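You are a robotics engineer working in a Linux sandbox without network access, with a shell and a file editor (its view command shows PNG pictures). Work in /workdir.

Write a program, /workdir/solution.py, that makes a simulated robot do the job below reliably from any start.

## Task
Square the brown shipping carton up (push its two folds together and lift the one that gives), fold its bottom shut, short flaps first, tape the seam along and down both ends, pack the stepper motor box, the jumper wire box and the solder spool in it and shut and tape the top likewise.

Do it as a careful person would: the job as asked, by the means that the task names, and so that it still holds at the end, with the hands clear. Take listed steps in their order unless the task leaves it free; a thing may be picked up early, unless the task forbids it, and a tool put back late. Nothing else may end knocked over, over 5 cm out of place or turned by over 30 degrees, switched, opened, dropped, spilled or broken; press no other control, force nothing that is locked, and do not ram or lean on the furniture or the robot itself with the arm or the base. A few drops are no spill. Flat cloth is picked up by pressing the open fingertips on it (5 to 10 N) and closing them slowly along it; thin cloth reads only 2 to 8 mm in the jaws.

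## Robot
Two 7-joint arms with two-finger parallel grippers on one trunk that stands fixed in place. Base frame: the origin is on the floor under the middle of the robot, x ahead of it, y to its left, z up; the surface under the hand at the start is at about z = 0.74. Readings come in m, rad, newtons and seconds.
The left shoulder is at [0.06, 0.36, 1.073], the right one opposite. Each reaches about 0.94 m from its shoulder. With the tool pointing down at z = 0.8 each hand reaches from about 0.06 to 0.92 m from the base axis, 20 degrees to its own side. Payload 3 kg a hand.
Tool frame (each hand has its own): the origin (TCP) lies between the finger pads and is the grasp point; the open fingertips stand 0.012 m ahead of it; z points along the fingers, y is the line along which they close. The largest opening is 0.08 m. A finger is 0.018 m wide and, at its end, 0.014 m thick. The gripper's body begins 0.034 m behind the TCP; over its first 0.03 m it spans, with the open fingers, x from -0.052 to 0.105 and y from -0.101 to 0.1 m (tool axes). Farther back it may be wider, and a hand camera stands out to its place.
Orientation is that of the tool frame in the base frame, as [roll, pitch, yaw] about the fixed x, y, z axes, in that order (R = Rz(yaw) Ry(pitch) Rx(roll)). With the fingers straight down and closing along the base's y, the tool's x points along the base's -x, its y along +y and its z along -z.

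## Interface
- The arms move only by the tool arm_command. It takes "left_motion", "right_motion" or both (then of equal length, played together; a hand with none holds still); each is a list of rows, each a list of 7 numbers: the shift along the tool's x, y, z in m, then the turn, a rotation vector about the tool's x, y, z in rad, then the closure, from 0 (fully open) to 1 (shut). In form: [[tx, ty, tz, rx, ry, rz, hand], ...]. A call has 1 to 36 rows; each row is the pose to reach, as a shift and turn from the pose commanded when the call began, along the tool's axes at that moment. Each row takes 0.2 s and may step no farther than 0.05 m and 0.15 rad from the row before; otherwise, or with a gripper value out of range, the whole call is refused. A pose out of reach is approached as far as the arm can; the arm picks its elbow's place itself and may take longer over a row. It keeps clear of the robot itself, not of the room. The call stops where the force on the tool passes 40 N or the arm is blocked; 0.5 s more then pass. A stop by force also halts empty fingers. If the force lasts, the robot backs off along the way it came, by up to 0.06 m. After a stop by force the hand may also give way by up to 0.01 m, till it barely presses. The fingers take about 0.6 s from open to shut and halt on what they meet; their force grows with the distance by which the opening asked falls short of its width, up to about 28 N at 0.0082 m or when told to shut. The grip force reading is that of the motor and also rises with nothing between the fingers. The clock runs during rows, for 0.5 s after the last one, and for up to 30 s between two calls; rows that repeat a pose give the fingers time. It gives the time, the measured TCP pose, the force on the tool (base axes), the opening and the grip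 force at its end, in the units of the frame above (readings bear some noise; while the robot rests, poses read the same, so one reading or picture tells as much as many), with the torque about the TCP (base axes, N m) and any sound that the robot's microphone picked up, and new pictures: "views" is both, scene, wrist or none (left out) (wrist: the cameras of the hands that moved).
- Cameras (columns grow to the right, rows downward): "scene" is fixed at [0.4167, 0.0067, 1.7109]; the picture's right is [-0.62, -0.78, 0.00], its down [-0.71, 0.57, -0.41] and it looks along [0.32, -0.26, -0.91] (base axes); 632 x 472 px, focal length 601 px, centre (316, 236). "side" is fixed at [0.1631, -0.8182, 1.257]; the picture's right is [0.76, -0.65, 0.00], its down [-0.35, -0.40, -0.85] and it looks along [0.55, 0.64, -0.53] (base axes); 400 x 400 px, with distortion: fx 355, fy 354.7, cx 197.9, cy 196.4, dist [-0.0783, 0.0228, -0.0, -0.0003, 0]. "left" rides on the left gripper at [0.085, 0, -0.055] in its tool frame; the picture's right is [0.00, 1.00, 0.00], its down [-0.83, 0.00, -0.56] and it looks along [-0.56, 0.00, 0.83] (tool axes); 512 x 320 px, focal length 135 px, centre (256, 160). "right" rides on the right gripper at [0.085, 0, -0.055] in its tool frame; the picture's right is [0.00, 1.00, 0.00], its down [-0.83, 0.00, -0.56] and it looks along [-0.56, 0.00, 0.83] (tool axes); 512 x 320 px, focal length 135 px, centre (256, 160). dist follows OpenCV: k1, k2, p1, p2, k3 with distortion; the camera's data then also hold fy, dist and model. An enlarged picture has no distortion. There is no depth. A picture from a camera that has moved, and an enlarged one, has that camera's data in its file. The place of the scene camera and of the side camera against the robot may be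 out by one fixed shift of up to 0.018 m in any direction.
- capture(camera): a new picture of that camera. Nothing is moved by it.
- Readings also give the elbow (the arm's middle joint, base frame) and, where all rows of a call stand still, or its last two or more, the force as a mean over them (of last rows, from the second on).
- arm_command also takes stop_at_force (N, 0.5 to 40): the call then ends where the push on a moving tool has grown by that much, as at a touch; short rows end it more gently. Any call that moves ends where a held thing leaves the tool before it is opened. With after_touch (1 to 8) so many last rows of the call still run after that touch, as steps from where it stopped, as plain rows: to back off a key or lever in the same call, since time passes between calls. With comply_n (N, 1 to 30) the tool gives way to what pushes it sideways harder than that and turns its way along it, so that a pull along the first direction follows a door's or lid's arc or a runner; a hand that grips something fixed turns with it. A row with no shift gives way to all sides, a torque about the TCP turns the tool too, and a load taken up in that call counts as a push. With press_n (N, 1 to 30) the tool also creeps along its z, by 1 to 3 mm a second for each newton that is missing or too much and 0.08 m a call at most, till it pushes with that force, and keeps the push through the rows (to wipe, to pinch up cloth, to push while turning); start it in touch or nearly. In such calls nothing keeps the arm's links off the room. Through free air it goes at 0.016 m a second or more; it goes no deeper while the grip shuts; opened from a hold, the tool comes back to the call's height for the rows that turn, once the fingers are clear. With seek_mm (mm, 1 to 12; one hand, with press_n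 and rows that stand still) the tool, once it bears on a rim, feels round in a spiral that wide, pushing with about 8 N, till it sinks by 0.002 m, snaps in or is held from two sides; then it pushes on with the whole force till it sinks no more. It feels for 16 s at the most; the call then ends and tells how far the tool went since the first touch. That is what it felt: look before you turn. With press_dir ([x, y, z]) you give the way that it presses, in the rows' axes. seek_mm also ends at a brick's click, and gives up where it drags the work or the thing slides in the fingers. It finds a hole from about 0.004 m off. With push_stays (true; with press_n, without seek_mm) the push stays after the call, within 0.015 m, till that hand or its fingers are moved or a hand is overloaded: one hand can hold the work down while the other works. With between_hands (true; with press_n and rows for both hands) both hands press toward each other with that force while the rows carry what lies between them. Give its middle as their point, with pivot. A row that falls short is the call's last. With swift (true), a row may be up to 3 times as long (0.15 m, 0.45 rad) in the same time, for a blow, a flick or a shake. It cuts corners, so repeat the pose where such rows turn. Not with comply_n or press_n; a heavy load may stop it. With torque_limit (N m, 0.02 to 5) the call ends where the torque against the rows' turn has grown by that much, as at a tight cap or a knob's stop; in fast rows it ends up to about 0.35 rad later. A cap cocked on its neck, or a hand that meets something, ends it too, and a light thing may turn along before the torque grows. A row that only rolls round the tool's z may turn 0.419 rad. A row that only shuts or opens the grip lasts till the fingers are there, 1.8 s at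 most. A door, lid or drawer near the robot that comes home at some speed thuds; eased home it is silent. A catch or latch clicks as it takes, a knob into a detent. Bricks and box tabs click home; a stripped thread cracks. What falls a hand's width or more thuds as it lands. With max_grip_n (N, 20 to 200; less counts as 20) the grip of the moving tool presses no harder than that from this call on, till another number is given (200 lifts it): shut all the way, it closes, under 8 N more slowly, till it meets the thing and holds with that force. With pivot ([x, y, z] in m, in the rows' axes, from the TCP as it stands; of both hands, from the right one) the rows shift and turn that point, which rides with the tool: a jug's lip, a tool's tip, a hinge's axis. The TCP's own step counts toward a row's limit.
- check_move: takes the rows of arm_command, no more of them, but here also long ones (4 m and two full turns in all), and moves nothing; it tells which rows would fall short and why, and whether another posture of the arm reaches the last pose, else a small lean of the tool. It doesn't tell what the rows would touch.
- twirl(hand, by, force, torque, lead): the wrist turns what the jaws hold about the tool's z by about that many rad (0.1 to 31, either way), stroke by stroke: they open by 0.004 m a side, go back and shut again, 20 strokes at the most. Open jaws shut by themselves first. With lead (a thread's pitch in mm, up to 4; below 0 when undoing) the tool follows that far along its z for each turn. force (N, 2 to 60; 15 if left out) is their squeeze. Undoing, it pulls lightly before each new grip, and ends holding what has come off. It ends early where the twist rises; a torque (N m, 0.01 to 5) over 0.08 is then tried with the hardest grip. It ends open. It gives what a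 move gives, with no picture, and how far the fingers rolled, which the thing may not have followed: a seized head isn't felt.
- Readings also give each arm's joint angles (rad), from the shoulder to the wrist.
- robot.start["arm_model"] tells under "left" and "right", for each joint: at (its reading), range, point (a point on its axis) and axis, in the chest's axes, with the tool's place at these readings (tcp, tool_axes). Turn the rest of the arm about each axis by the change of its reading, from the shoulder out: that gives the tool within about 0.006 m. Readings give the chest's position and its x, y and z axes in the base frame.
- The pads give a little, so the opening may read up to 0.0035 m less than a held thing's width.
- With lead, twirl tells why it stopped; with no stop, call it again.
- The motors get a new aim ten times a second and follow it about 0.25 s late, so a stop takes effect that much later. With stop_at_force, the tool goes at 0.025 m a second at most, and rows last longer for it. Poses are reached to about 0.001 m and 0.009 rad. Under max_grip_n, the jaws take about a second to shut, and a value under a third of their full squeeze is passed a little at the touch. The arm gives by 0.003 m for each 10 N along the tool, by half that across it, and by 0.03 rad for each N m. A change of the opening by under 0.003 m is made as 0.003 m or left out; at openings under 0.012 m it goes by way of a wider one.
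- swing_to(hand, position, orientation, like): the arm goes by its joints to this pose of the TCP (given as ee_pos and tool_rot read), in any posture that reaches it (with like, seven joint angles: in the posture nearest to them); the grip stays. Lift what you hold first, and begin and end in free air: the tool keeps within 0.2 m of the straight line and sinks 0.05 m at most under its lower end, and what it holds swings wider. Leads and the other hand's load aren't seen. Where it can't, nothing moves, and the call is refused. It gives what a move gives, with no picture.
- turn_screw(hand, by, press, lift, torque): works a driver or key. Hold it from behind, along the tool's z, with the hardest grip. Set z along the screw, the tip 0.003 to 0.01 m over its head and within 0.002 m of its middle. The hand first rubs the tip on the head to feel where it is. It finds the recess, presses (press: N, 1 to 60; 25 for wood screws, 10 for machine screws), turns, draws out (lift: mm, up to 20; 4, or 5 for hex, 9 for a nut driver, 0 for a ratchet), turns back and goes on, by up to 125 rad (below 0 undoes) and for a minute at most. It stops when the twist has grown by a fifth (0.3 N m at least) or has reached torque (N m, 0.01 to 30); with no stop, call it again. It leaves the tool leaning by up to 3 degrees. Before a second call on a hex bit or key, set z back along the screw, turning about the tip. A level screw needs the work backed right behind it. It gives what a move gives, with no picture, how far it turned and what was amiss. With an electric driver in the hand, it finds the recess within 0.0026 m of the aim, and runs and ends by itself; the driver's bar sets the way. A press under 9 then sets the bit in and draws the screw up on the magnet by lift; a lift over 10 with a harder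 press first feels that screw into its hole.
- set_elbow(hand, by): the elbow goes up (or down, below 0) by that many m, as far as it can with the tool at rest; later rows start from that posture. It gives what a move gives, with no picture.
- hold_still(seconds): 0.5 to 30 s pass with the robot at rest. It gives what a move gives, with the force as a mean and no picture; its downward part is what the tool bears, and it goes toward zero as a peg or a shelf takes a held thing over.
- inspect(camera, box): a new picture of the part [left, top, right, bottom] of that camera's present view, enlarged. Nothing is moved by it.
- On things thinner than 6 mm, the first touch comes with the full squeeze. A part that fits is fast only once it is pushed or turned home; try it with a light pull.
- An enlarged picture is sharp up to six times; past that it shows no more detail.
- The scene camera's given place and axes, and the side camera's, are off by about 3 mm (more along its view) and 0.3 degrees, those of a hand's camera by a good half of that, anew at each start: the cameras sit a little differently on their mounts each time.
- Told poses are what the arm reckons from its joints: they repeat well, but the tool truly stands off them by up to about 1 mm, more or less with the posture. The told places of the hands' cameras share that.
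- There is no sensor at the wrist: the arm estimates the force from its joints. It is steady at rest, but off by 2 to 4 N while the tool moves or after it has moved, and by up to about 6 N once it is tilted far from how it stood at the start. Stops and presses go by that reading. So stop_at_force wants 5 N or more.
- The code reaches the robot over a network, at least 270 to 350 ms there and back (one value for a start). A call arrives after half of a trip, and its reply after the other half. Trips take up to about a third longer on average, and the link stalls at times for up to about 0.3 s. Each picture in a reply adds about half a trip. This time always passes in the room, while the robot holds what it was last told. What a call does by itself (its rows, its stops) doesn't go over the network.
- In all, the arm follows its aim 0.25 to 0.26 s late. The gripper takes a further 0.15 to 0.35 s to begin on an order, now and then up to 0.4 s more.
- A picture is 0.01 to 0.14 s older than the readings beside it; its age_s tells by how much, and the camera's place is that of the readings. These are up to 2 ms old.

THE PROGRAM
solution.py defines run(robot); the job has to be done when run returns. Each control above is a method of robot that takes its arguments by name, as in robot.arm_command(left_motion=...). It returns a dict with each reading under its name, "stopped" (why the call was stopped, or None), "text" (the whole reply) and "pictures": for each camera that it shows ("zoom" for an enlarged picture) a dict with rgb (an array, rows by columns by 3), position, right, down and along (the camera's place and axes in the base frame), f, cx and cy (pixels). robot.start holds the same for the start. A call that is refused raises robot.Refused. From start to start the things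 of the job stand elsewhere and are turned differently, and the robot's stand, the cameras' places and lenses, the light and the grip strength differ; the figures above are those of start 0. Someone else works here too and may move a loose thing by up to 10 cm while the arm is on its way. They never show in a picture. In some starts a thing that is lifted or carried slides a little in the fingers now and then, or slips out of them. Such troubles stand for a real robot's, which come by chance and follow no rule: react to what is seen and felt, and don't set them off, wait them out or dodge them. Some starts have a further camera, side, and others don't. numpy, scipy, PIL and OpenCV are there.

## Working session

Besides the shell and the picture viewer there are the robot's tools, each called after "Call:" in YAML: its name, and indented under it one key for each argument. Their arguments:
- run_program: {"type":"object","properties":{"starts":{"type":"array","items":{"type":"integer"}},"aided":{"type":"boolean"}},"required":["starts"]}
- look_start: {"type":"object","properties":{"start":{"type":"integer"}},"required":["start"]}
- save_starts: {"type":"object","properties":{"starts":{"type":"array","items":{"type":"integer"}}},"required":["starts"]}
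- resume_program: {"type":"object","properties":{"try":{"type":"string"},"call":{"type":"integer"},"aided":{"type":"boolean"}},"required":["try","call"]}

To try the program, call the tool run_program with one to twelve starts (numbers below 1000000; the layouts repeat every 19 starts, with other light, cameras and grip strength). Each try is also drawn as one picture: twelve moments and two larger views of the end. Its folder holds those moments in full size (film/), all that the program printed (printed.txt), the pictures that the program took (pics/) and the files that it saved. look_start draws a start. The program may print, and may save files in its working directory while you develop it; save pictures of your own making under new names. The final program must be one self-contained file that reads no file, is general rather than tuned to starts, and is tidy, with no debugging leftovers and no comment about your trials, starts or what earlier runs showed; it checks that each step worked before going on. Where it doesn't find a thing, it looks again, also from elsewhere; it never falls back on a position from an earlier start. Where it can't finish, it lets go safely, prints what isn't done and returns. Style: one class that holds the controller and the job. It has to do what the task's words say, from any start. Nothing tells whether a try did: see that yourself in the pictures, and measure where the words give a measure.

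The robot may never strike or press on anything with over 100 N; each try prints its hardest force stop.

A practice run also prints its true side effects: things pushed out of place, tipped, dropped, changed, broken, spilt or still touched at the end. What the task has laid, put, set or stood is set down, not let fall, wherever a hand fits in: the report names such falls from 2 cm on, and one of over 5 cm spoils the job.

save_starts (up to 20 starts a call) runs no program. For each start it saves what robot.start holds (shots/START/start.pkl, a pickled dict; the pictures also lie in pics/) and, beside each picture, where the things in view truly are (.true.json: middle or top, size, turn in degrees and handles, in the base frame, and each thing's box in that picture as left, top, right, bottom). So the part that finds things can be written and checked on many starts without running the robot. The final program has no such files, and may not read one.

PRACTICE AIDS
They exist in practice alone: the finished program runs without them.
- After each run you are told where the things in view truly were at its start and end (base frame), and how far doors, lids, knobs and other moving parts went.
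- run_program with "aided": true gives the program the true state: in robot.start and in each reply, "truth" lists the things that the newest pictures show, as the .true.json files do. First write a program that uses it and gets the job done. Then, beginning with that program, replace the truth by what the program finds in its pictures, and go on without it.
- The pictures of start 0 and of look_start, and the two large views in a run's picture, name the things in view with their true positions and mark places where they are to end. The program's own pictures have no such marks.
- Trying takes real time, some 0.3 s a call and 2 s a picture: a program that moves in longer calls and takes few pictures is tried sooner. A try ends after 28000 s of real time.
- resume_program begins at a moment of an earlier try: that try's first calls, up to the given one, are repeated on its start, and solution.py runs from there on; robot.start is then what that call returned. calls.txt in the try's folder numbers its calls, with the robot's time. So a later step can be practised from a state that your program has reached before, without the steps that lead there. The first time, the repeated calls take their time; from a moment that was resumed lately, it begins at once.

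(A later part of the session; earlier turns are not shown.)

```bash
cd /workdir && cat src/4_steps.py
```

```text
    # ------------------------------------------------------------------ the flat carton

    def drag_flat(self, centre, goal):
        """Slides the flat carton to the goal under the right hand's open fingertips."""
        press, end = centre + Z * 0.019, goal + Z * 0.019
        self.move(right=(press + Z * 0.15, down(0), 0))
        self.confirm()
        self.move(right=[(press + Z * 0.04,), (press + Z * 0.012, None, None, 0.07), (press, None, None, 0.015)])
        self.move(right=[(end,), (end + Z * 0.12,)], speed=0.12)

    def turn_flat(self, centre, angle):
        """Slides and turns the flat carton along its path under both hands' fingertips."""
        path = flat_path(centre, angle)
        middle = (path[0][1] + path[-1][1]) / 2

        def hands(place, turn, height):
            return [(place + rot(Z, turn - middle) @ Y * side * 0.1 + Z * height, down(turn - middle - side * 90), 0.7)
                    for side in SIDES.values()]

        self.move_both([hands(*path[0], 0.15), hands(*path[0], 0.09)])
        self.confirm()
        self.move_both(paced(0.1, hands(*path[0], 0.031)) + paced(0.015, hands(*path[0], 0.0195)))
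        self.move_both([hands(*pose, 0.0195) for pose in path[1:]], speed=0.1)
        self.move_both([hands(*path[-1], 0.15)])

    def square_up(self, centre, angle, risen=0):
        """Pushes the two folds together, lifts the right one and bends the creases past square.

        centre is that of the carton when flat, risen the angle by which its short walls stand already.
        """
        u = rot(Z, angle) @ X
        across = np.cross(Z, u)
        fixed = centre + u * FLAT_LENGTH / 2
        crease = fixed - u * 0.22
        upright = frame(-Z, u), frame(-Z, -u)

        def beside(clear, height):
            return [(centre + side * u * (FLAT_LENGTH / 2 + clear) + Z * height, axes, 0.3)
                    for side, axes in zip(SIDES.values(), upright)]

        def hands(wall, push=0.0):
            give = u * push / 2400
            tilt = rot(across, np.interp(wall, [20, 45], [0, 22]))
            room = max(0, 0.019 - 0.068 * cos(wall) / sin(wall)) + max(0, wall - 112) * 0.0012
            stop = fixed + u * (0.018 + room) - give + Z * 0.003 + tilt @ (Z * TIP - u * FINGER_WIDTH / 2)
            lean = rot(across, np.interp(wall, [55, 105], [0, 35]))
            fold = crease - u * (0.15 * cos(wall) + CARD * sin(wall)) + give + Z * (CARD + WIDTH * sin(wall))
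            depth = np.interp(wall, [30, 80], [0.005, 0.017])
            return (stop, tilt @ upright[0]), (fold + lean @ (Z * (TIP - depth) - u * FINGER_WIDTH / 2), lean @ upright[1])

        if risen:
            for clear, height in ((0.04, 0.15), (0.03, 0)):
                self.move_both([[(tcp + side * u * clear + Z * height, axes, 0.3)
                                 for side, (tcp, axes) in zip(SIDES.values(), hands(risen))]])
        else:
            self.move_both([beside(0.025, 0.15), beside(0.025, 0.08)])
            self.confirm()
            self.move_both([beside(0.025, 0.04)] + paced(0.05, beside(0.025, 0.015), beside(0.007, 0.015)))
            self.move_both([hands(2, 28)], speed=0.02)
            self.move_both([hands(wall, 28) for wall in range(3, 12)], speed=0.04)
        self.move_both([hands(wall, max(2, 28 * (12 / wall) ** 1.6)) for wall in range(min(max(12, risen), 60), 61, 2)], speed=0.05)
        self.move_both([hands(wall) for wall in (*range(63, 114, 3), *range(114, 135, 2))], speed=0.08)
        self.call('hold_still', seconds=2)
        self.move(right=[(hands(wall)[1][0] + Z * 0.0006 * (134 - wall),) for wall in range(134, 85, -4)], speed=0.1)
        self.move(left=self.shifted('left', u * 0.04 + Z * 0.2) + (upright[0],),
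                  right=self.shifted('right', Z * 0.04 - u * 0.09) + (upright[1],))

    # ------------------------------------------------------------------ turning the carton

    def roll_over(self, centre, yaw, half, hold, goal, last_yaw, swing, lean):
        """Takes the carton between both hands and rolls it a quarter turn away from the robot.

        half is half its size between the hands, hold the point pressed as seen from its centre,
        goal where that centre is set down and swing the height that it needs on the way.
        """
        def hands(middle, turn, roll, clear):
            axes = rot(Z, turn) @ rot(Y, roll)
            poses = []
            for side in SIDES.values():
                tool = frame(-side * Y * cos(lean) + X * sin(lean), -X)
                tcp = touching(hold + side * Y * (half + clear), side * Y, tool, 0.55)
                poses.append((middle + axes @ tcp, axes @ tool, 0.55))
            return poses

        high = [np.r_[point[:2], TABLE + swing] for point in (centre, goal)]
        self.move_both([hands(centre + Z * 0.1, yaw, 0, 0.07)])
        self.confirm()
        self.move_both([hands(centre, yaw, 0, 0.025)])
        free = self.force('left') - self.force('right')
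        self.move_both([hands(centre, yaw, 0, -0.004)], speed=0.04)
        if (self.force('left') - self.force('right') - free) @ rot(Z, yaw) @ Y < 6:
            raise RuntimeError('the carton is not between the hands')
        self.move_both([hands(high[0], yaw, 0, -0.004)], speed=0.1)
        self.move_both([hands(high[0] + (high[1] - high[0]) * part, yaw + (last_yaw - yaw) * part, 90 * part, -0.004)
                        for part in np.linspace(0, 1, 14)[1:]] + [hands(goal + Z * 0.012, last_yaw, 90, -0.004)], speed=0.15)
        self.move_both([hands(goal, last_yaw, 90, -0.004), hands(goal, last_yaw, 90, 0.006)], speed=0.03)
        self.move_both([hands(goal, last_yaw, 90, 0.04), hands(goal + Z * 0.1, last_yaw, 90, 0.07)])

    def swivel(self, centre, yaw, rim):
        """Lifts the carton by its short flaps, which holds it square, and turns it round to the station."""
        def hands(part, height, closure):
            turn, middle = yaw + (STATION_YAW - yaw) * part, centre + (STATION - centre) * part
            return [(middle + rot(Z, turn) @ (side * (X * LENGTH / 2 + Y * 0.012)) + Z * (rim - TABLE + height),
                     down(turn - side * 90, -5), closure) for side in SIDES.values()]

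        self.move(**{hand: self.turning(hand, pose[0], yaw - SIDES[hand] * 90, -5) for hand, pose in zip(SIDES, hands(0, 0.14, 0))})
        self.confirm()
        self.move_both([hands(0, 0.1, 0.4), hands(0, 0.056, 0.4)], speed=0.12)
        self.move_both([hands(0, 0.056, 1)] * 2, max_grip_n=20)
        self.move_both([hands(part, 0.066, 1) for part in np.linspace(0, 1, 12)], speed=0.1)
        self.move_both([hands(1, 0.056, 1)], speed=0.03)
        self.move_both([hands(1, 0.056, 0.6)] * 4 + [hands(1, 0.14, 0.6)])

    # ------------------------------------------------------------------ flaps

    def fold_short_flaps(self, centre, yaw, rim):
        """Pushes both short flaps in, and so far down that they stay level.

        The open hands straddle the end walls, askew so as to fit between the long flaps. Their inner fingers do the work.
        """
        def hands(inward, height, lean=5):
            poses = []
            for side in SIDES.values():
                tool = rot(Z, yaw) @ rot(Y, side * lean) @ rot(X, -side * 10) @ down(-32 - side * 90)
                pad = np.array([side * (LENGTH / 2 - inward), 0, rim - TABLE - CARD + height])
                poses.append((centre + rot(Z, yaw) @ pad - tool @ (Z * TIP - Y * OPENING / 2), tool, 0))
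            return poses

        self.move(**{hand: self.turning(hand, pose[0], yaw - 32 - SIDES[hand] * 90, -10) + [pose]
                     for hand, pose in zip(SIDES, hands(-0.04, 0.11, -10))})
        self.confirm()
        self.move_both([hands(-0.04, 0.05, -6)], speed=0.12)
        self.move_both([hands(-0.02, 0.05, -3), hands(0.005, 0.045, 0), hands(0.03, 0.033), hands(0.035, 0)], speed=0.06)
        self.move_both([hands(0.033, -0.02), hands(0.025, -0.031), hands(0.017, -0.035)], speed=0.03)
        self.call('hold_still', seconds=5)
        self.move_both([hands(0.033, -0.02), hands(0.03, 0.02), hands(0.015, 0.12)], speed=0.15)

    def on_long_flaps(self, centre, yaw, rim, angle, reach, tool, face, push=0.0, closure=0.0):
        """Both hands on the outer (face 1) or inner (face -1) faces of the long flaps."""
        axes = rot(Z, yaw)
        poses = []
        for side in SIDES.values():
            along = Z * cos(angle) - side * Y * sin(angle)
            normal = face * (side * Y * cos(angle) + Z * sin(angle))
            point = side * Y * WIDTH / 2 + Z * (rim - TABLE) + along * reach + normal * (CARD / 2 - push / STIFFNESS)
            poses.append((centre + axes @ touching(point, normal, tool(side), closure), axes @ tool(side), closure))
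        return poses

    def spread_long_flaps(self, centre, yaw, rim):
        """Bends both long flaps outwards, so that a hand fits into the carton."""
        def hands(angle, reach=0.06, push=0.0):
            return self.on_long_flaps(centre, yaw, rim, angle, reach, lambda side: down(-side * 90, -20), -1, push)

        self.move_both([hands(9, 0.14)])
        self.confirm()
        self.move_both([hands(17, 0.058)])
        self.move_both([hands(angle, 0.056, 5) for angle in range(0, -111, -10)], speed=0.08)
        self.move_both([hands(-70), hands(-35), hands(-25, 0.14)], speed=0.15)

    def fold_long_flaps(self, centre, yaw, rim, first):
        """Pushes both long flaps from the angle first until they lie shut."""
        def hands(angle, push=0.0):
            pitch = np.interp(angle, [60, 90], [60, 55])
            reach = np.interp(angle, [0, 30, 60, 90], [0.06, 0.055, 0.045, 0.04])
            return self.on_long_flaps(centre, yaw, rim, angle, reach, lambda side: down(side * 90, pitch), 1, push)

        self.move_both([[(p + Z * 0.1, axes, closure) for p, axes, closure in hands(first, -130)]])
        self.confirm()
        self.move_both([hands(first, -70)])
        self.move_both([hands(angle, 3) for angle in np.linspace(first, 30, 10)], speed=0.07)
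        self.move_both([hands(angle, 8) for angle in range(40, 91, 10)], speed=0.06)
        self.move_both([hands(90, -130), [(p + Z * 0.1,) for p, _, _ in hands(10, -130)]], speed=0.15)

    def hold_flaps_shut(self, centre, yaw, rim):
        """The left hand presses both long flaps shut at the carton's near end."""
        axes = down(yaw, -8)
        tcp = touching(centre + rot(Z, yaw) @ X * -0.09 + Z * (rim - TABLE + CARD / 2), Z, axes, 0)
        self.move(left=(tcp + Z * 0.11, axes, 0))
        self.confirm()
        self.move(left=(tcp + Z * 0.055,))
        self.move(left=[(tcp + Z * height, None, closure) for height, closure in (
            (0.042, 0.15), (0.032, 0.3), (0.02, 0.4), (-0.005, 0.45))], speed=0.035)

    # ------------------------------------------------------------------ tape

    def slide_gun(self, place, goals, yaw, lean):
        """Presses the right hand's fingertips on the side of the gun's roll and draws it along the goals."""
        press = touching(Z * 0.052, Z, down(yaw, lean), 0.55)
        self.move(right=self.turning('right', place + press + Z * 0.2, yaw, lean) + [(place + press + Z * 0.08, None, 0.55)])
        place = place + self.confirm(['right'], 0.02)
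        self.move(right=[(place + press + Z * 0.015, None, None, 0.08), (place + press, None, None, 0.015)])
        self.move(right=[(goal + press,) for goal in goals], speed=0.08)
        self.move(right=self.shifted('right', Z * 0.15))
        self.gun = goals[-1], self.gun[1]

    def steer_gun(self, place, yaw):
        """Grips the handle of the gun that lies on its plate, and turns it on the table."""
        backwards = 0 if -80 < yaw < 180 else 180
        turns = np.linspace(hand_yaw('right', yaw + backwards), GUN_YAW + backwards, 13)
        self.move(right=self.turning('right', gun_grip(place, yaw) + Z * 0.13, turns[0]))
        place = place + self.confirm(['right'], 0.02)
        self.move(right=[(gun_grip(place, yaw) + Z * 0.04, None, 0.2), (gun_grip(place, yaw), None, None, 0.06)])
        self.move(right=[(None, None, 1)] * 2, max_grip_n=20)
        self.move(right=[(gun_grip(place, turn - backwards), down(turn)) for turn in turns], turn=0.5)
        self.release('right', 0.2)
        self.move(right=self.shifted('right', Z * 0.12))
        self.gun = place, GUN_YAW

    def topple_gun(self, place, yaw, turn):
        """Pinches the roll of the gun that stands on edge, draws it into the open and lays it over onto its plate."""
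        def hand(angle, height=0.108):
            tilt = rot(np.cross(Z, plate), angle)
            return CLEARING + plate * 0.029 + tilt @ (Z * height - plate * 0.029), tilt @ down(GUN_YAW)

        first = 30 + wrap(yaw - 30, 180)
        plate = rot(Z, yaw - first + GUN_YAW + turn) @ X
        self.move(right=self.turning('right', place + Z * 0.26, first))
        place = place + self.confirm(['right'], 0.02)
        self.move(right=[(place + Z * 0.16,), (place + Z * 0.108, None, None, 0.06)])
        self.move(right=[(None, None, 1)] * 2, max_grip_n=20)
        self.move(right=[hand(angle) for angle in range(0, 46, 9)], speed=0.07, turn=0.5)
        self.release('right', 0)
        self.move(right=[hand(45, 0.17) + (None, 0.06), hand(0, 0.23)])
        self.gun = CLEARING + plate * 0.08, yaw - first + GUN_YAW

    def flip_gun(self, place, yaw):
        """Hangs the gun that lies plate up from its tail, and lays it down the other way, trailing its nose."""
        def hand(along, height, lean=0.0):
            return CLEARING + rot(Z, GUN_YAW) @ X * way * along + Z * height, down(GUN_YAW, -way * lean)

        tail = place + rot(Z, yaw) @ np.array([-0.167, 0.029, 0.029])
        first = 30 + wrap(yaw - 30, 180)
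        way = -round(cos(yaw - first))
        self.move(right=self.turning('right', tail + Z * 0.2, first))
        tail = tail + self.confirm(['right'], 0.02)
        self.move(right=[(tail + Z * 0.04, None, 0.2), (tail, None, None, 0.06)])
        self.move(right=[(None, None, 1)] * 2, max_grip_n=20)
        self.move(right=[((tail + place) / 2 + Z * 0.2,), (place + Z * 0.32,), hand(0.05, 0.32)], speed=0.1, turn=0.5)
        self.move(right=[(None, None, 1)] * 2, max_grip_n=200)
        self.move(right=[hand(0.05, 0.32, 28), hand(0.05, 0.283, 28), hand(-0.05, 0.245, 20), hand(-0.14, 0.15),
                         hand(-0.173, 0.045), hand(-0.175, 0.029) + (None, 0.03)], speed=0.08, turn=0.4)
        self.release('right', 0.2)
        self.move(right=self.shifted('right', Z * 0.15))
        self.gun = CLEARING, GUN_YAW + 90 - 90 * way

    def take_gun(self):
        """Looks at the gun from close by, grips its handle and lifts it."""
        above = gun_grip(*self.gun) + Z * 0.13
        self.move(right=(above, down(self.gun[1]), 0))
        place, yaw, turn = self.find_gun(['right'])
        grip = gun_grip(place, yaw)
        if turn or np.linalg.norm(grip + Z * 0.13 - self.aim['right'][0]) > 0.02:
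            raise RuntimeError('the tape gun has been moved')
        self.gun_home = self.gun_home or self.gun
        self.move(right=[(grip + Z * 0.03, down(yaw, GUN_LEAN), 0.2), (grip + Z * 0.008, None, None, 0.06), (grip, None, None, 0.02)])
        self.seize('right', 200)
        self.carry('right', [(grip + Z * 0.02, None, None, 0.05), (grip + Z * 0.07, None, None, 0.12)])

    def gun_off_carton(self):
        """Waypoints that take the hanging gun off the carton, wherever its roller is."""
        (centre, yaw), (tcp, axes) = self.carton, self.aim['right']
        roller = tcp + axes @ down(0, GUN_LEAN).T @ (GUN_ROLLER - GUN_GRIP)
        along, aside, height = (roller - centre) @ rot(Z, yaw)
        out, clear = rot(Z, yaw) @ X * np.sign(along) * 0.02, RIM_BOTTOM_UP - TABLE + 0.04
        return [(tcp + out, None, None, 0.06), (tcp + out + Z * max(0, clear - height),),
                gun_pose(centre, yaw, np.clip(along, -0.05, 0.05), clear, 0, aside=-0.23)] * bool(aside > -0.18)

    def put_gun_back(self):
        grip, axes = gun_grip(*self.gun_home), down(self.gun_home[1], GUN_LEAN)
        hanging = self.gun_off_carton() + [(GUN_WAY,), (GUN_WAY, axes)] if self.aim['right'][1][2, 2] > -0.9 else []
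        self.carry('right', hanging + [(grip + Z * 0.07, axes), (grip + Z * 0.015, None, None, 0.06), (grip, None, None, 0.025)])
        self.release('right', 0.2)
        self.move(right=self.shifted('right', Z * 0.12))
        self.gun = self.gun_home

    def steady_carton(self, top, yaw):
        """The left hand makes way for the gun and presses on the carton's edge instead."""
        axes = rot(Z, yaw)
        tool = axes @ down(-90, -35)
        edge = touching(top + axes @ np.array([0.02, WIDTH / 2 - 0.015, 0]), Z, tool, 0)
        self.move(left=[self.shifted('left', Z * 0.04 - axes @ X * 0.02), (top + axes @ np.array([-0.1, 0.14, 0.08]),),
                        (edge + axes @ Y * 0.06 + Z * 0.05, tool, 0), (edge + Z * 0.012,)])
        self.move(left=(edge - Z * 0.006,), speed=0.03)

    def run_tape(self, centre, yaw, rim):
        """Rolls tape up the far wall, along the seam and down the near wall, and cuts it there.

        The seam counts as taped if the tape was heard to run all the way in one piece.
        """
        top = centre + Z * (rim - TABLE + CARD / 2)
        end, radius, gun = (LENGTH + CARD) / 2, ROLLER_RADIUS, partial(gun_pose, top, yaw)
        wall = end + radius

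        def roll(*poses, speed=0.03):
            self.heard = ''
            self.move(right=[gun(*pose) for pose in poses], speed=speed, turn=0.25)
            return self.heard

        self.carry('right', [(GUN_WAY,), (GUN_WAY, gun(0, 0, 0)[1])])
        self.carry('right', [gun(0.05, 0.03, 0, aside=-0.2), gun(wall + 0.023, 0.03, 0) + (None, 0.12), gun(wall + 0.018, -TAIL, 0)])
        weight = self.force('right')[2]
        for wind in (5, 7, 9):
            if 'rip' in roll((wall, -TAIL, 0), (wall, -TAIL, 0, -wind), (wall, -0.022, 3, -wind - 3)):
                break
            roll((wall + 0.012, -0.022, 3), (wall + 0.012, -TAIL, 0), speed=0.06)
        else:
            raise RuntimeError('the tape does not take hold')
        seam = roll((wall, -0.015, 5, -wind - 4), (wall, -0.004, 8, -4), (end + 0.002, 0.004, 14), (end, radius, 18),
                    (end - 0.022, radius, 20), (end - 0.022, radius - 0.002, 20))
        gun = partial(gun, shorter=np.clip((7 + weight - self.force('right')[2]) / STIFFNESS, -0.004, 0.003))
        seam += roll((end - 0.022, radius - 0.002, 20), speed=0.02)
        self.steady_carton(top, yaw)
        seam += roll((0.03, 0.008, 28), (0.04 - end, 0.007, 42), (-end, 0.007, 58), speed=0.07)
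        seam += roll((-end - 0.008, 0.006, 60), (-wall - 0.004, 0.001, 66), (-wall - 0.004, -0.004, 72))
        for wind in (3, 6, 9):
            seam += roll((-wall, -0.009, 73, wind), (-wall, -0.02, 73, wind + 1))
            if 'rip' in roll((-wall, -TAIL, 73, wind + 3)):
                self.taped = rim if seam.count('rip') > 3 and 'snap' not in seam else None
                break
            roll((-wall - 0.006, -TAIL, 73), (-wall - 0.006, -0.009, 73), speed=0.06)
        roll((-wall, -TAIL, 60, 2), (-wall, 0.002 - TAIL, 48, 2))
        for out, tilt in ((0.006, 38), (0.004, 30), (0.002, 22)):
            if 'snap' in roll((-end - out, 0.007 - TAIL, tilt)):
                break
```

```bash
cd /workdir && cat src/5_items.py src/6_job.py src/7_run.txt
```

```text
    # ------------------------------------------------------------------ the things to pack

    def things_besides(self, name):
        return [(*self.items[other], SIZES[other]) for other in self.items if other != name]

    def best_grasp(self, name, boxes, lean):
        """The left hand's easiest (yaw, lean) on a thing, or None."""
        place, yaw = self.items[name]
        room, yaw = max((ease('left', place + grip_height(name), yaw + turn, lean, boxes)
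                         - abs(wrap(yaw + turn + 70)) / 1e5, yaw + turn) for turn in range(0, 360, SYMMETRY[name]))
        return (yaw, lean) if room > 0 else None

    def packing_grasp(self, name, ignored=None):
        """The grasp with which a thing can be packed when its turn has come, or None."""
        later = list(STACK)[list(STACK).index(name) + 1:]
        boxes = [(*self.items[other], SIZES[other]) for other in later if other in self.items and other != ignored]
        return self.best_grasp(name, boxes + OPEN_CARTON, STACK[name][2])

    def room_aside(self, name, places, yaw):
        """How far a thing at these places is from where the carton is turned about and worked on."""
        points = outline(name, places, yaw)
        lane = np.array([0.5, 0, TABLE]), 0, (0.36 if name == STEPPER else 0.28, 1, 0.1)
        turning = np.linalg.norm(points - STATION, axis=-1) - 0.148
        return np.min([turning] + [distance(points, box) for box in [lane] + self.flat_lane], axis=(0, -1))

    def in_the_way(self):
        """The things that lie where the carton needs room, or where they can't be taken up for packing."""
        return [name for name in STACK
                if self.room_aside(name, *self.items[name]) < 0 or not self.best_grasp(name, OPEN_CARTON, STACK[name][2])]

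    def best_spot(self, name, boxes, lean, aside):
        """(merit, place, yaw) of a free spot where a thing can be set down with this lean and is easy to pack from."""
        order = list(STACK)
        leaving = self.in_the_way() if aside else []
        later = [(*self.items[other], SIZES[other]) for other in order[order.index(name) + 1:]
                 if other in self.items and other not in leaving]
        hands = [(self.items[other][0] + grip_height(other), down(*self.packing_grasp(other, name)))
                 for other in order[:order.index(name)] if other in self.items and self.packing_grasp(other, name)]
        best = -np.inf, None, None
        for yaw in range(-195, 31, 15):
            places = spots_to_pack_from(name, yaw)
            needed = np.minimum(ease('left', places + grip_height(name), yaw, lean, boxes),
                                np.min([distance(outline(name, places, yaw), box) for box in boxes], axis=(0, -1)) - 0.008)
            if aside:
                needed = np.minimum(needed, self.room_aside(name, places, yaw) - 0.006)
            places, needed = places[needed > 0], needed[needed > 0]
            wanted = np.min([ease('left', places + grip_height(name), yaw, STACK[name][2], later + OPEN_CARTON)]
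                            + [2 * hand_clearance(point - places, axes, [(0 * Z, yaw, SIZES[name])]) - 0.004
                               for point, axes in hands], axis=0)
            merit = (np.minimum(needed, 0.012) + np.clip(wanted, -0.02, 0.012) + 0.02 * (wanted > 0.004)
                     - np.linalg.norm(places[:, :2] - PARKING[name], axis=1) / 8)
            best = max([best, *((value, place, yaw) for value, place in zip(merit, places))], key=lambda spot: spot[0])
        return best

    def plan_shift(self, name, carton, aside):
        """A move that carries the named thing, or one that hinders its grasp, to a good spot; or None."""
        apart = {other: np.linalg.norm(self.items[other][0] - self.items[name][0]) for other in self.items}
        for mover in sorted(apart, key=apart.get):
            rest = [(*self.items[other], SIZES[other]) for other in self.items if other not in (name, mover)] + carton
            boxes = self.things_besides(mover) + carton
            grasps = filter(None, (self.best_grasp(mover, boxes, lean) for lean in LEANS))
            if apart[mover] < 0.16 and any(self.best_grasp(name, rest, lean) for lean in LEANS):
                plans = [(*self.best_spot(mover, boxes, grasp[1], aside), grasp) for grasp in grasps]
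                _, place, yaw, grasp = max(plans, key=lambda plan: plan[0], default=(None,) * 4)
                if place is not None and (mover == name or np.linalg.norm(place - self.items[mover][0]) > 0.025):
                    return (mover, (place, self.items[mover][1] + yaw - grasp[0]),
                            partial(self.shift_item, mover, grasp, (place, yaw), boxes))
        return None

    def plan_slide(self, name, carton):
        """A move that draws a thing that can't be gripped where it lies to an easier place; or None."""
        (place, yaw), boxes = self.items[name], self.things_besides(name) + carton
        shifts = np.array([rot(Z, way) @ X * length for way in range(0, 360, 15) for length in (0.03, 0.06, 0.09, 0.12)])
        shifts = shifts[(place + shifts)[:, 1] < max(place[1], 0.21) + 0.001]
        tracks = place + shifts[:, None] * np.linspace(0.2, 1, 5)[:, None]
        room = np.min([distance(outline(name, tracks, yaw), box) for box in boxes], axis=(0, 2, 3))
        gain = np.max([ease('left', place + shifts + grip_height(name), yaw + turn, lean, boxes)
                       for turn, lean in product(range(0, 360, SYMMETRY[name]), (0, 25))], axis=0)
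        shift = shifts[np.argmax(np.minimum(room, 0.005) * 20 + gain - np.linalg.norm(shifts, axis=1) / 50)]
        point = place + unit(shift) * 0.012 + Z * SIZES[name][2]
        merit, *pose = max(
            (ease(hand, point + Z * TIP + np.outer([0, 1], shift), turn, lean, boxes, 0.1).min() - lean / 1e4
             - 0.01 * (hand == 'right'), hand, turn, lean) for hand, turn, lean in product(SIDES, range(0, 360, 15), (0, 20, 35, 45)))
        return (name, (place + shift, yaw), partial(self.slide_item, name, point, shift, *pose)) if merit > -0.018 else None

    def make_way(self, waiting, carton, aside):
        """Plans moves, each (thing, its new pose, action), until no thing is waiting any more, and makes the first."""
        items, plans = self.items, []
        for order in permutations(waiting()):
            self.items, moves = dict(items), []
            while (names := [name for name in (*order, *STACK) if name in waiting()]) and len(moves) < 7:
                move = self.plan_shift(names[0], carton, aside) or self.plan_slide(names[0], carton)
                if not move:
                    break
                moves.append(move)
                self.items[move[0]] = move[1]
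            plans += [(bool(names), len(moves), moves[0])] if moves else []
            if not names and len(moves) <= len(order):
                break
        self.items = items
        if not plans:
            raise RuntimeError('a thing to pack is out of reach')
        name, pose, action = min(plans, key=lambda plan: plan[:2])[2]
        action()
        self.items[name] = pose

    def slide_item(self, name, point, shift, hand, yaw, lean):
        """Presses a hand's fingertips on a point of a thing and draws it over the table."""
        press = touching(point, Z, down(yaw, lean), 0.85) - Z * 0.003
        self.reach_in(hand, self.turning(hand, press + Z * 0.2, yaw, lean) + [(press + Z * 0.07, None, 0.85)])
        self.expect(name, *self.items[name])
        self.confirm([hand])
        self.move_hand(hand, [(press + Z * 0.012, None, None, 0.07), (press, None, None, 0.015),
                              (press + shift, None, None, 0.05), (press + shift + Z * 0.2,)])

    def take_item(self, name, yaw, lean):
        """Looks at a thing from close by, grips it and lifts it a little."""
        place, first = self.items[name]
        model = partial(placed, HUES[name], height=place[2] - TABLE)
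        self.reach_in('left', self.turning('left', np.r_[place[:2], CARRY_HEIGHT], yaw, lean)
                      + [(place + grip_height(name) + Z * 0.065, None, 0)])
        (x, y, seen), sure = self.measure(model, (*place[:2], first), first_steps(name), ['left'])
        turn = wrap(seen - first, SYMMETRY[name])
        if sure > 0.6:
            self.items[name] = np.array([x, y, place[2]]), seen
        if sure <= 0.6 or np.hypot(x - place[0], y - place[1]) > 0.012 or abs(turn) > 10:
            raise RuntimeError(f'the {name} has been moved')
        tcp = self.items[name][0] + grip_height(name)
        self.move(left=[(tcp + Z * 0.065, down(yaw + turn, lean)), (tcp + Z * 0.03,), (tcp, None, None, 0.06)])
        self.taken = tcp, yaw + turn, lean
        self.seize('left', 20)
        self.carry('left', [(tcp + Z * 0.02, None, None, 0.05)])

    def set_down(self, tcp):
        """Lowers the thing in the left hand until it stands, and lets go of it."""
        self.move(left=(tcp - Z * 0.006,), speed=0.02, stop_at_force=6, may_stop=True)
        self.release('left', 0)
        self.move(left=[self.shifted('left', Z * 0.03) + (None, None, 0.08), (np.r_[tcp[:2], CARRY_HEIGHT],)])

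    def put_item_back(self):
        tcp, yaw, lean = self.taken
        above = np.r_[self.aim['left'][0][:2], CARRY_HEIGHT]
        self.carry('left', [(above,)] + self.turning('left', np.r_[tcp[:2], CARRY_HEIGHT], yaw, lean, lean, above)
                   + [(tcp + Z * 0.02, None, None, 0.1)])
        self.set_down(tcp)

    def shift_item(self, name, grasp, spot, boxes):
        """Carries a thing to a spot, no higher than it has to."""
        self.take_item(name, *grasp)
        start, end = self.items[name][0], spot[0]
        track = np.linspace(start, end, 30)
        in_line = [box[2][2] for box in boxes if distance(track, box).min() < 0.13]
        lift = grip_height(name) + Z * (max(in_line, default=0) + 0.018)
        self.carry('left', [(start + lift,)] + self.turning('left', end + lift, spot[1], grasp[1], grasp[1], start + lift)
                   + [(end + grip_height(name) + Z * 0.015, None, None, 0.1)])
        self.set_down(end + grip_height(name))

    def slot(self, name):
        """Where a thing belongs in the carton."""
        return self.carton[0] + rot(Z, self.carton[1]) @ Y * STACK[name][0] + Z * STACK[name][1]

    def lower_into(self, name):
        """Carries the thing in the left hand into the carton."""
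        tcp, lean = self.slot(name) + grip_height(name), STACK[name][2]
        above = np.r_[self.aim['left'][0][:2], CARRY_HEIGHT]
        self.carry('left', [(above,)] + self.turning('left', np.r_[tcp[:2], CARRY_HEIGHT], self.carton[1] - 90, lean, self.taken[2], above))
        self.carry('left', [(tcp + Z * 0.075, None, None, 0.15), (tcp + Z * 0.045, None, None, 0.04)])
        self.set_down(tcp)

    def find_inside(self, name):
        """Looks down into the carton. Gives the thing's (place, yaw) if it lies in there."""
        (centre, yaw), slot = self.carton, self.slot(name)
        model, steps = partial(placed, LOOKS[name]), (*first_steps(name), 0)
        self.move(left=self.turning('left', np.r_[slot[:2], CARRY_HEIGHT], yaw - 90, STACK[name][2]))
        found, sure = self.measure(model, [(*slot[:2], yaw + turn, slot[2] - TABLE) for turn in range(0, 360, 90)], steps, ['left'])
        if sure < 0.65:
            floors = [(0.0035 + 0.03 * layer,) for layer in range(list(STACK).index(name) + 1)]
            found, sure = self.search(model, floors, steps, 'left', (), (centre, yaw, (LENGTH, WIDTH, HEIGHT)))
        if sure > (0.6 if name == STEPPER else 0.25):           # the stepper box has its colours in common with the others
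            return np.r_[found[:2], TABLE + found[3]], found[2]
        return None

    # ------------------------------------------------------------------ the job
    # Each stage first looks. It tells True if it sees its work done, and otherwise works on it.

    def lay_ready(self):
        """Moves the things out of the way, and then the flat carton into place."""
        centre, angle = self.flat = self.find_flat(self.flat)
        self.align_scene_camera(centre, angle)
        path = flat_path(centre, angle)
        self.flat_lane = [(*pose, (FLAT_LENGTH, FLAT_WIDTH, 0.013)) for pose in path + flat_path(*path[-1])]
        self.find_items(STACK, ['left'])
        self.go_home()
        self.expect(FLAT, centre, angle)
        if self.in_the_way():
            self.make_way(self.in_the_way, self.flat_lane[:1], aside=True)
        elif abs(angle - 90) < 6 and np.linalg.norm(centre - FLAT_PLACE) < 0.012:
            return True
        elif np.linalg.norm((centre - SHOULDER)[:2]) > 0.77:
            self.drag_flat(centre, TURNING_PLACE)
            self.flat = TURNING_PLACE, angle
        else:
            self.turn_flat(centre, angle)
            self.flat = path[-1]

    def square_carton(self):
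        offset = X * (FLAT_LENGTH - LENGTH) / 2
        if self.lying is not None:
            middle, angle, wall = self.find_lying()
            if wall > 68:
                return True
            if wall > 12:
                return self.square_up(middle - rot(Z, angle) @ offset, angle, int(wall))
        if self.lay_ready():
            centre, angle = self.flat
            self.lying = (*(centre + rot(Z, angle) @ (offset + X * 0.015))[:2], angle, 80)
            self.square_up(centre, angle)

    def turn_bottom_up(self):
        if self.carton:
            with suppress(LookupError):
                return bool(self.find_standing(RIM_BOTTOM_UP, (0, 0)))
        middle, angle, wall = self.find_lying()
        self.carton = None
        middle = middle - rot(Z, angle) @ X * WIDTH * cos(wall) / 2 + Z * 0.0785
        self.roll_over(middle, angle - 90, 0.113, Z * 0.042, STATION + Z * 0.126, 0, 0.165, 0)
        self.carton = STATION, 90

    def line_up(self):
        centre, yaw, skew, _, _ = self.find_standing(RIM_BOTTOM_UP, (0, 0))
        if abs(yaw - STATION_YAW) < 6 and abs(skew) < 6 and np.linalg.norm(centre - STATION) < 0.02:
            return True
        self.swivel(centre, yaw, RIM_BOTTOM_UP)
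        self.carton = STATION, STATION_YAW

    def open_wide(self):
        centre, yaw, _, _, long = self.find_standing(RIM_UPRIGHT, (0, 0), (0, SPREAD))
        if long < -35:
            return True
        self.spread_long_flaps(centre, yaw, RIM_UPRIGHT)

    def shut_short_flaps(self, rim, long):
        centre, yaw, _, short, _ = self.find_standing(rim, (0, long), (88, long))
        if short > 55:
            return True
        self.fold_short_flaps(centre, yaw, rim)

    def shut_long_flaps(self, rim, long):
        centre, yaw, _, _, long = self.find_standing(rim, (88, long), (88, 42))
        if long > 25:
            return True
        self.fold_long_flaps(centre, yaw, rim, int(long) - 6)

    def lay_gun_ready(self, rim):
        """A gun that has fallen is drawn into the open, laid on its plate and turned so that it can be gripped."""
        centre, turned = self.carton
        place, yaw, turn = self.find_gun(['scene', 'right'], standing_carton(rim, *centre[:2], turned, 0, 88, 45)[0][1])
        if turn in (90, 270):
            self.topple_gun(place, yaw, turn)
        elif place[1] > -0.34 or abs(yaw - GUN_YAW) > 70 and np.linalg.norm(place - CLEARING) > 0.05:
            carton = centre, turned, (LENGTH + 0.01, WIDTH + 0.01, 0.22)
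            _, *grasp = max((ease('right', place + Z * 0.064, turn, lean, [carton], 0.1) + lean / 1e4, turn, lean)
                            for turn, lean in product(range(-60, 166, 15), (0, -12, -22)))
            self.slide_gun(place, [place - Y * 0.12] * bool(place[1] > -0.34) + [CLEARING], *grasp)
        elif abs(yaw - GUN_YAW) > 70 and not turn:
            self.steer_gun(place, yaw)
        elif turn:
            self.flip_gun(place, yaw)
        else:
            return True

    def tape_seam(self, rim):
        if not self.lay_gun_ready(rim):
            return False
        if self.taped == rim and (np.linalg.norm(self.gun[0] - self.gun_home[0]) > 0.025 or abs(self.gun[1] - self.gun_home[1]) > 15):
            self.take_gun()
            return self.put_gun_back()
        self.go_home()
        centre, yaw, _, _, long = self.find_standing(rim, (88, 40), (88, 88))
        if long > 75 and self.taped == rim:
            return True
        self.hold_flaps_shut(centre, yaw, rim)
        self.take_gun()
        self.run_tape(centre, yaw, rim)
        self.put_gun_back()
        self.move(left=self.shifted('left', Z * 0.1))

    def turn_upright(self):
        centre, yaw, *_ = self.find_standing(RIM_BOTTOM_UP, (90, 90))
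        self.roll_over(centre + Z * 0.126, yaw, 0.078, 0 * Z, STATION + Z * 0.113, STATION_YAW, 0.182, 15)
        self.expect(ON_END, STATION, STATION_YAW)
        self.roll_over(STATION + Z * 0.113, STATION_YAW, 0.078, Z * 0.01 - X * 0.03, STATION + Z * 0.052, STATION_YAW, 0.14, 15)
        self.carton = STATION, STATION_YAW
        self.go_home()
        return bool(self.find_standing(RIM_UPRIGHT, (0, 0)))

    def pack(self, name):
        self.find_standing(RIM_UPRIGHT, (0, SPREAD))
        if self.brought != name:
            self.find_items(self.items, ['scene', 'left'], self.sought(*self.found)[0][1])
            self.go_home()
            grasp = self.packing_grasp(name)
            if not grasp:
                return self.make_way(lambda: [] if self.packing_grasp(name) else [name], OPEN_CARTON, aside=False)
            self.take_item(name, *grasp)
            self.brought = name
            self.lower_into(name)
        inside = self.find_inside(name)
        if not inside:
            self.brought = None
            return False
        along, across, _ = (inside[0] - self.slot(name)) @ rot(Z, self.carton[1])
        if name == JUMPER or abs(across) < 0.009 or abs(along) > 0.014:
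            del self.items[name]
            return True
        self.items[name] = inside
        self.take_item(name, self.carton[1] - 90, np.interp(STACK[name][0] + across, *zip(STACK[STEPPER][::2], STACK[SPOOL][::2])))
        self.lower_into(name)

    def stages(self):
        closing = {rim: [(f"fold the {end}'s short flaps", partial(self.shut_short_flaps, rim, long)),
                         (f"fold the {end}'s long flaps", partial(self.shut_long_flaps, rim, long)),
                         (f'tape the {end}', partial(self.tape_seam, rim))]
                   for rim, long, end in ((RIM_BOTTOM_UP, 0, 'bottom'), (RIM_UPRIGHT, SPREAD, 'top'))}
        return [('square the carton up', self.square_carton),
                ('turn it bottom up', self.turn_bottom_up), ('line it up', self.line_up), *closing[RIM_BOTTOM_UP],
                ('turn it upright', self.turn_upright), ("open the top's long flaps", self.open_wide),
                *((f'pack the {name}', partial(self.pack, name)) for name in STACK), *closing[RIM_UPRIGHT]]

    def back_off(self):
        """Sets down what the hands hold and takes them clear."""
        for hand, put_back in (('right', self.put_gun_back), ('left', self.put_item_back)) * 2:
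            if self.holds(hand):
                with suppress(RuntimeError):
                    put_back()
        for hand in filter(self.holds, SIDES):
            self.move_hand(hand, (np.r_[self.aim[hand][0][:2], TABLE + TIP],), stop_at_force=8, may_stop=True)
        self.loaded.clear()
        self.move(**{hand: [(None, None, 0)] * 3 + [self.shifted(hand, Z * 0.1 * (self.aim[hand][0][2] < 1.03))] for hand in SIDES},
                  may_stop=True)
        self.go_home()

    def see_through(self, stage):
        troubles = 0
        for _ in range(25):
            try:
                self.go_home()
                if stage():
                    return
            except (RuntimeError, self.robot.Refused) as trouble:
                print(f'Starting over, since {trouble}.')
                troubles += 1
                if troubles > 8:
                    break
                self.back_off()
        raise RuntimeError('it failed again and again')

    def do_job(self):
        stages = self.stages()
        try:
            self.go_home()
            self.learn_cameras()
            while stages:
                self.see_through(stages[0][1])
                del stages[0]
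            self.go_home()
        except (RuntimeError, LookupError, self.robot.Refused) as trouble:
            with suppress(RuntimeError, self.robot.Refused):
                self.back_off()
            print(f'Stopped, since {trouble}. Not done:', '; '.join(name for name, _ in stages) or 'taking the hands home')


def run(robot):
    CartonPacker(robot).do_job()
```

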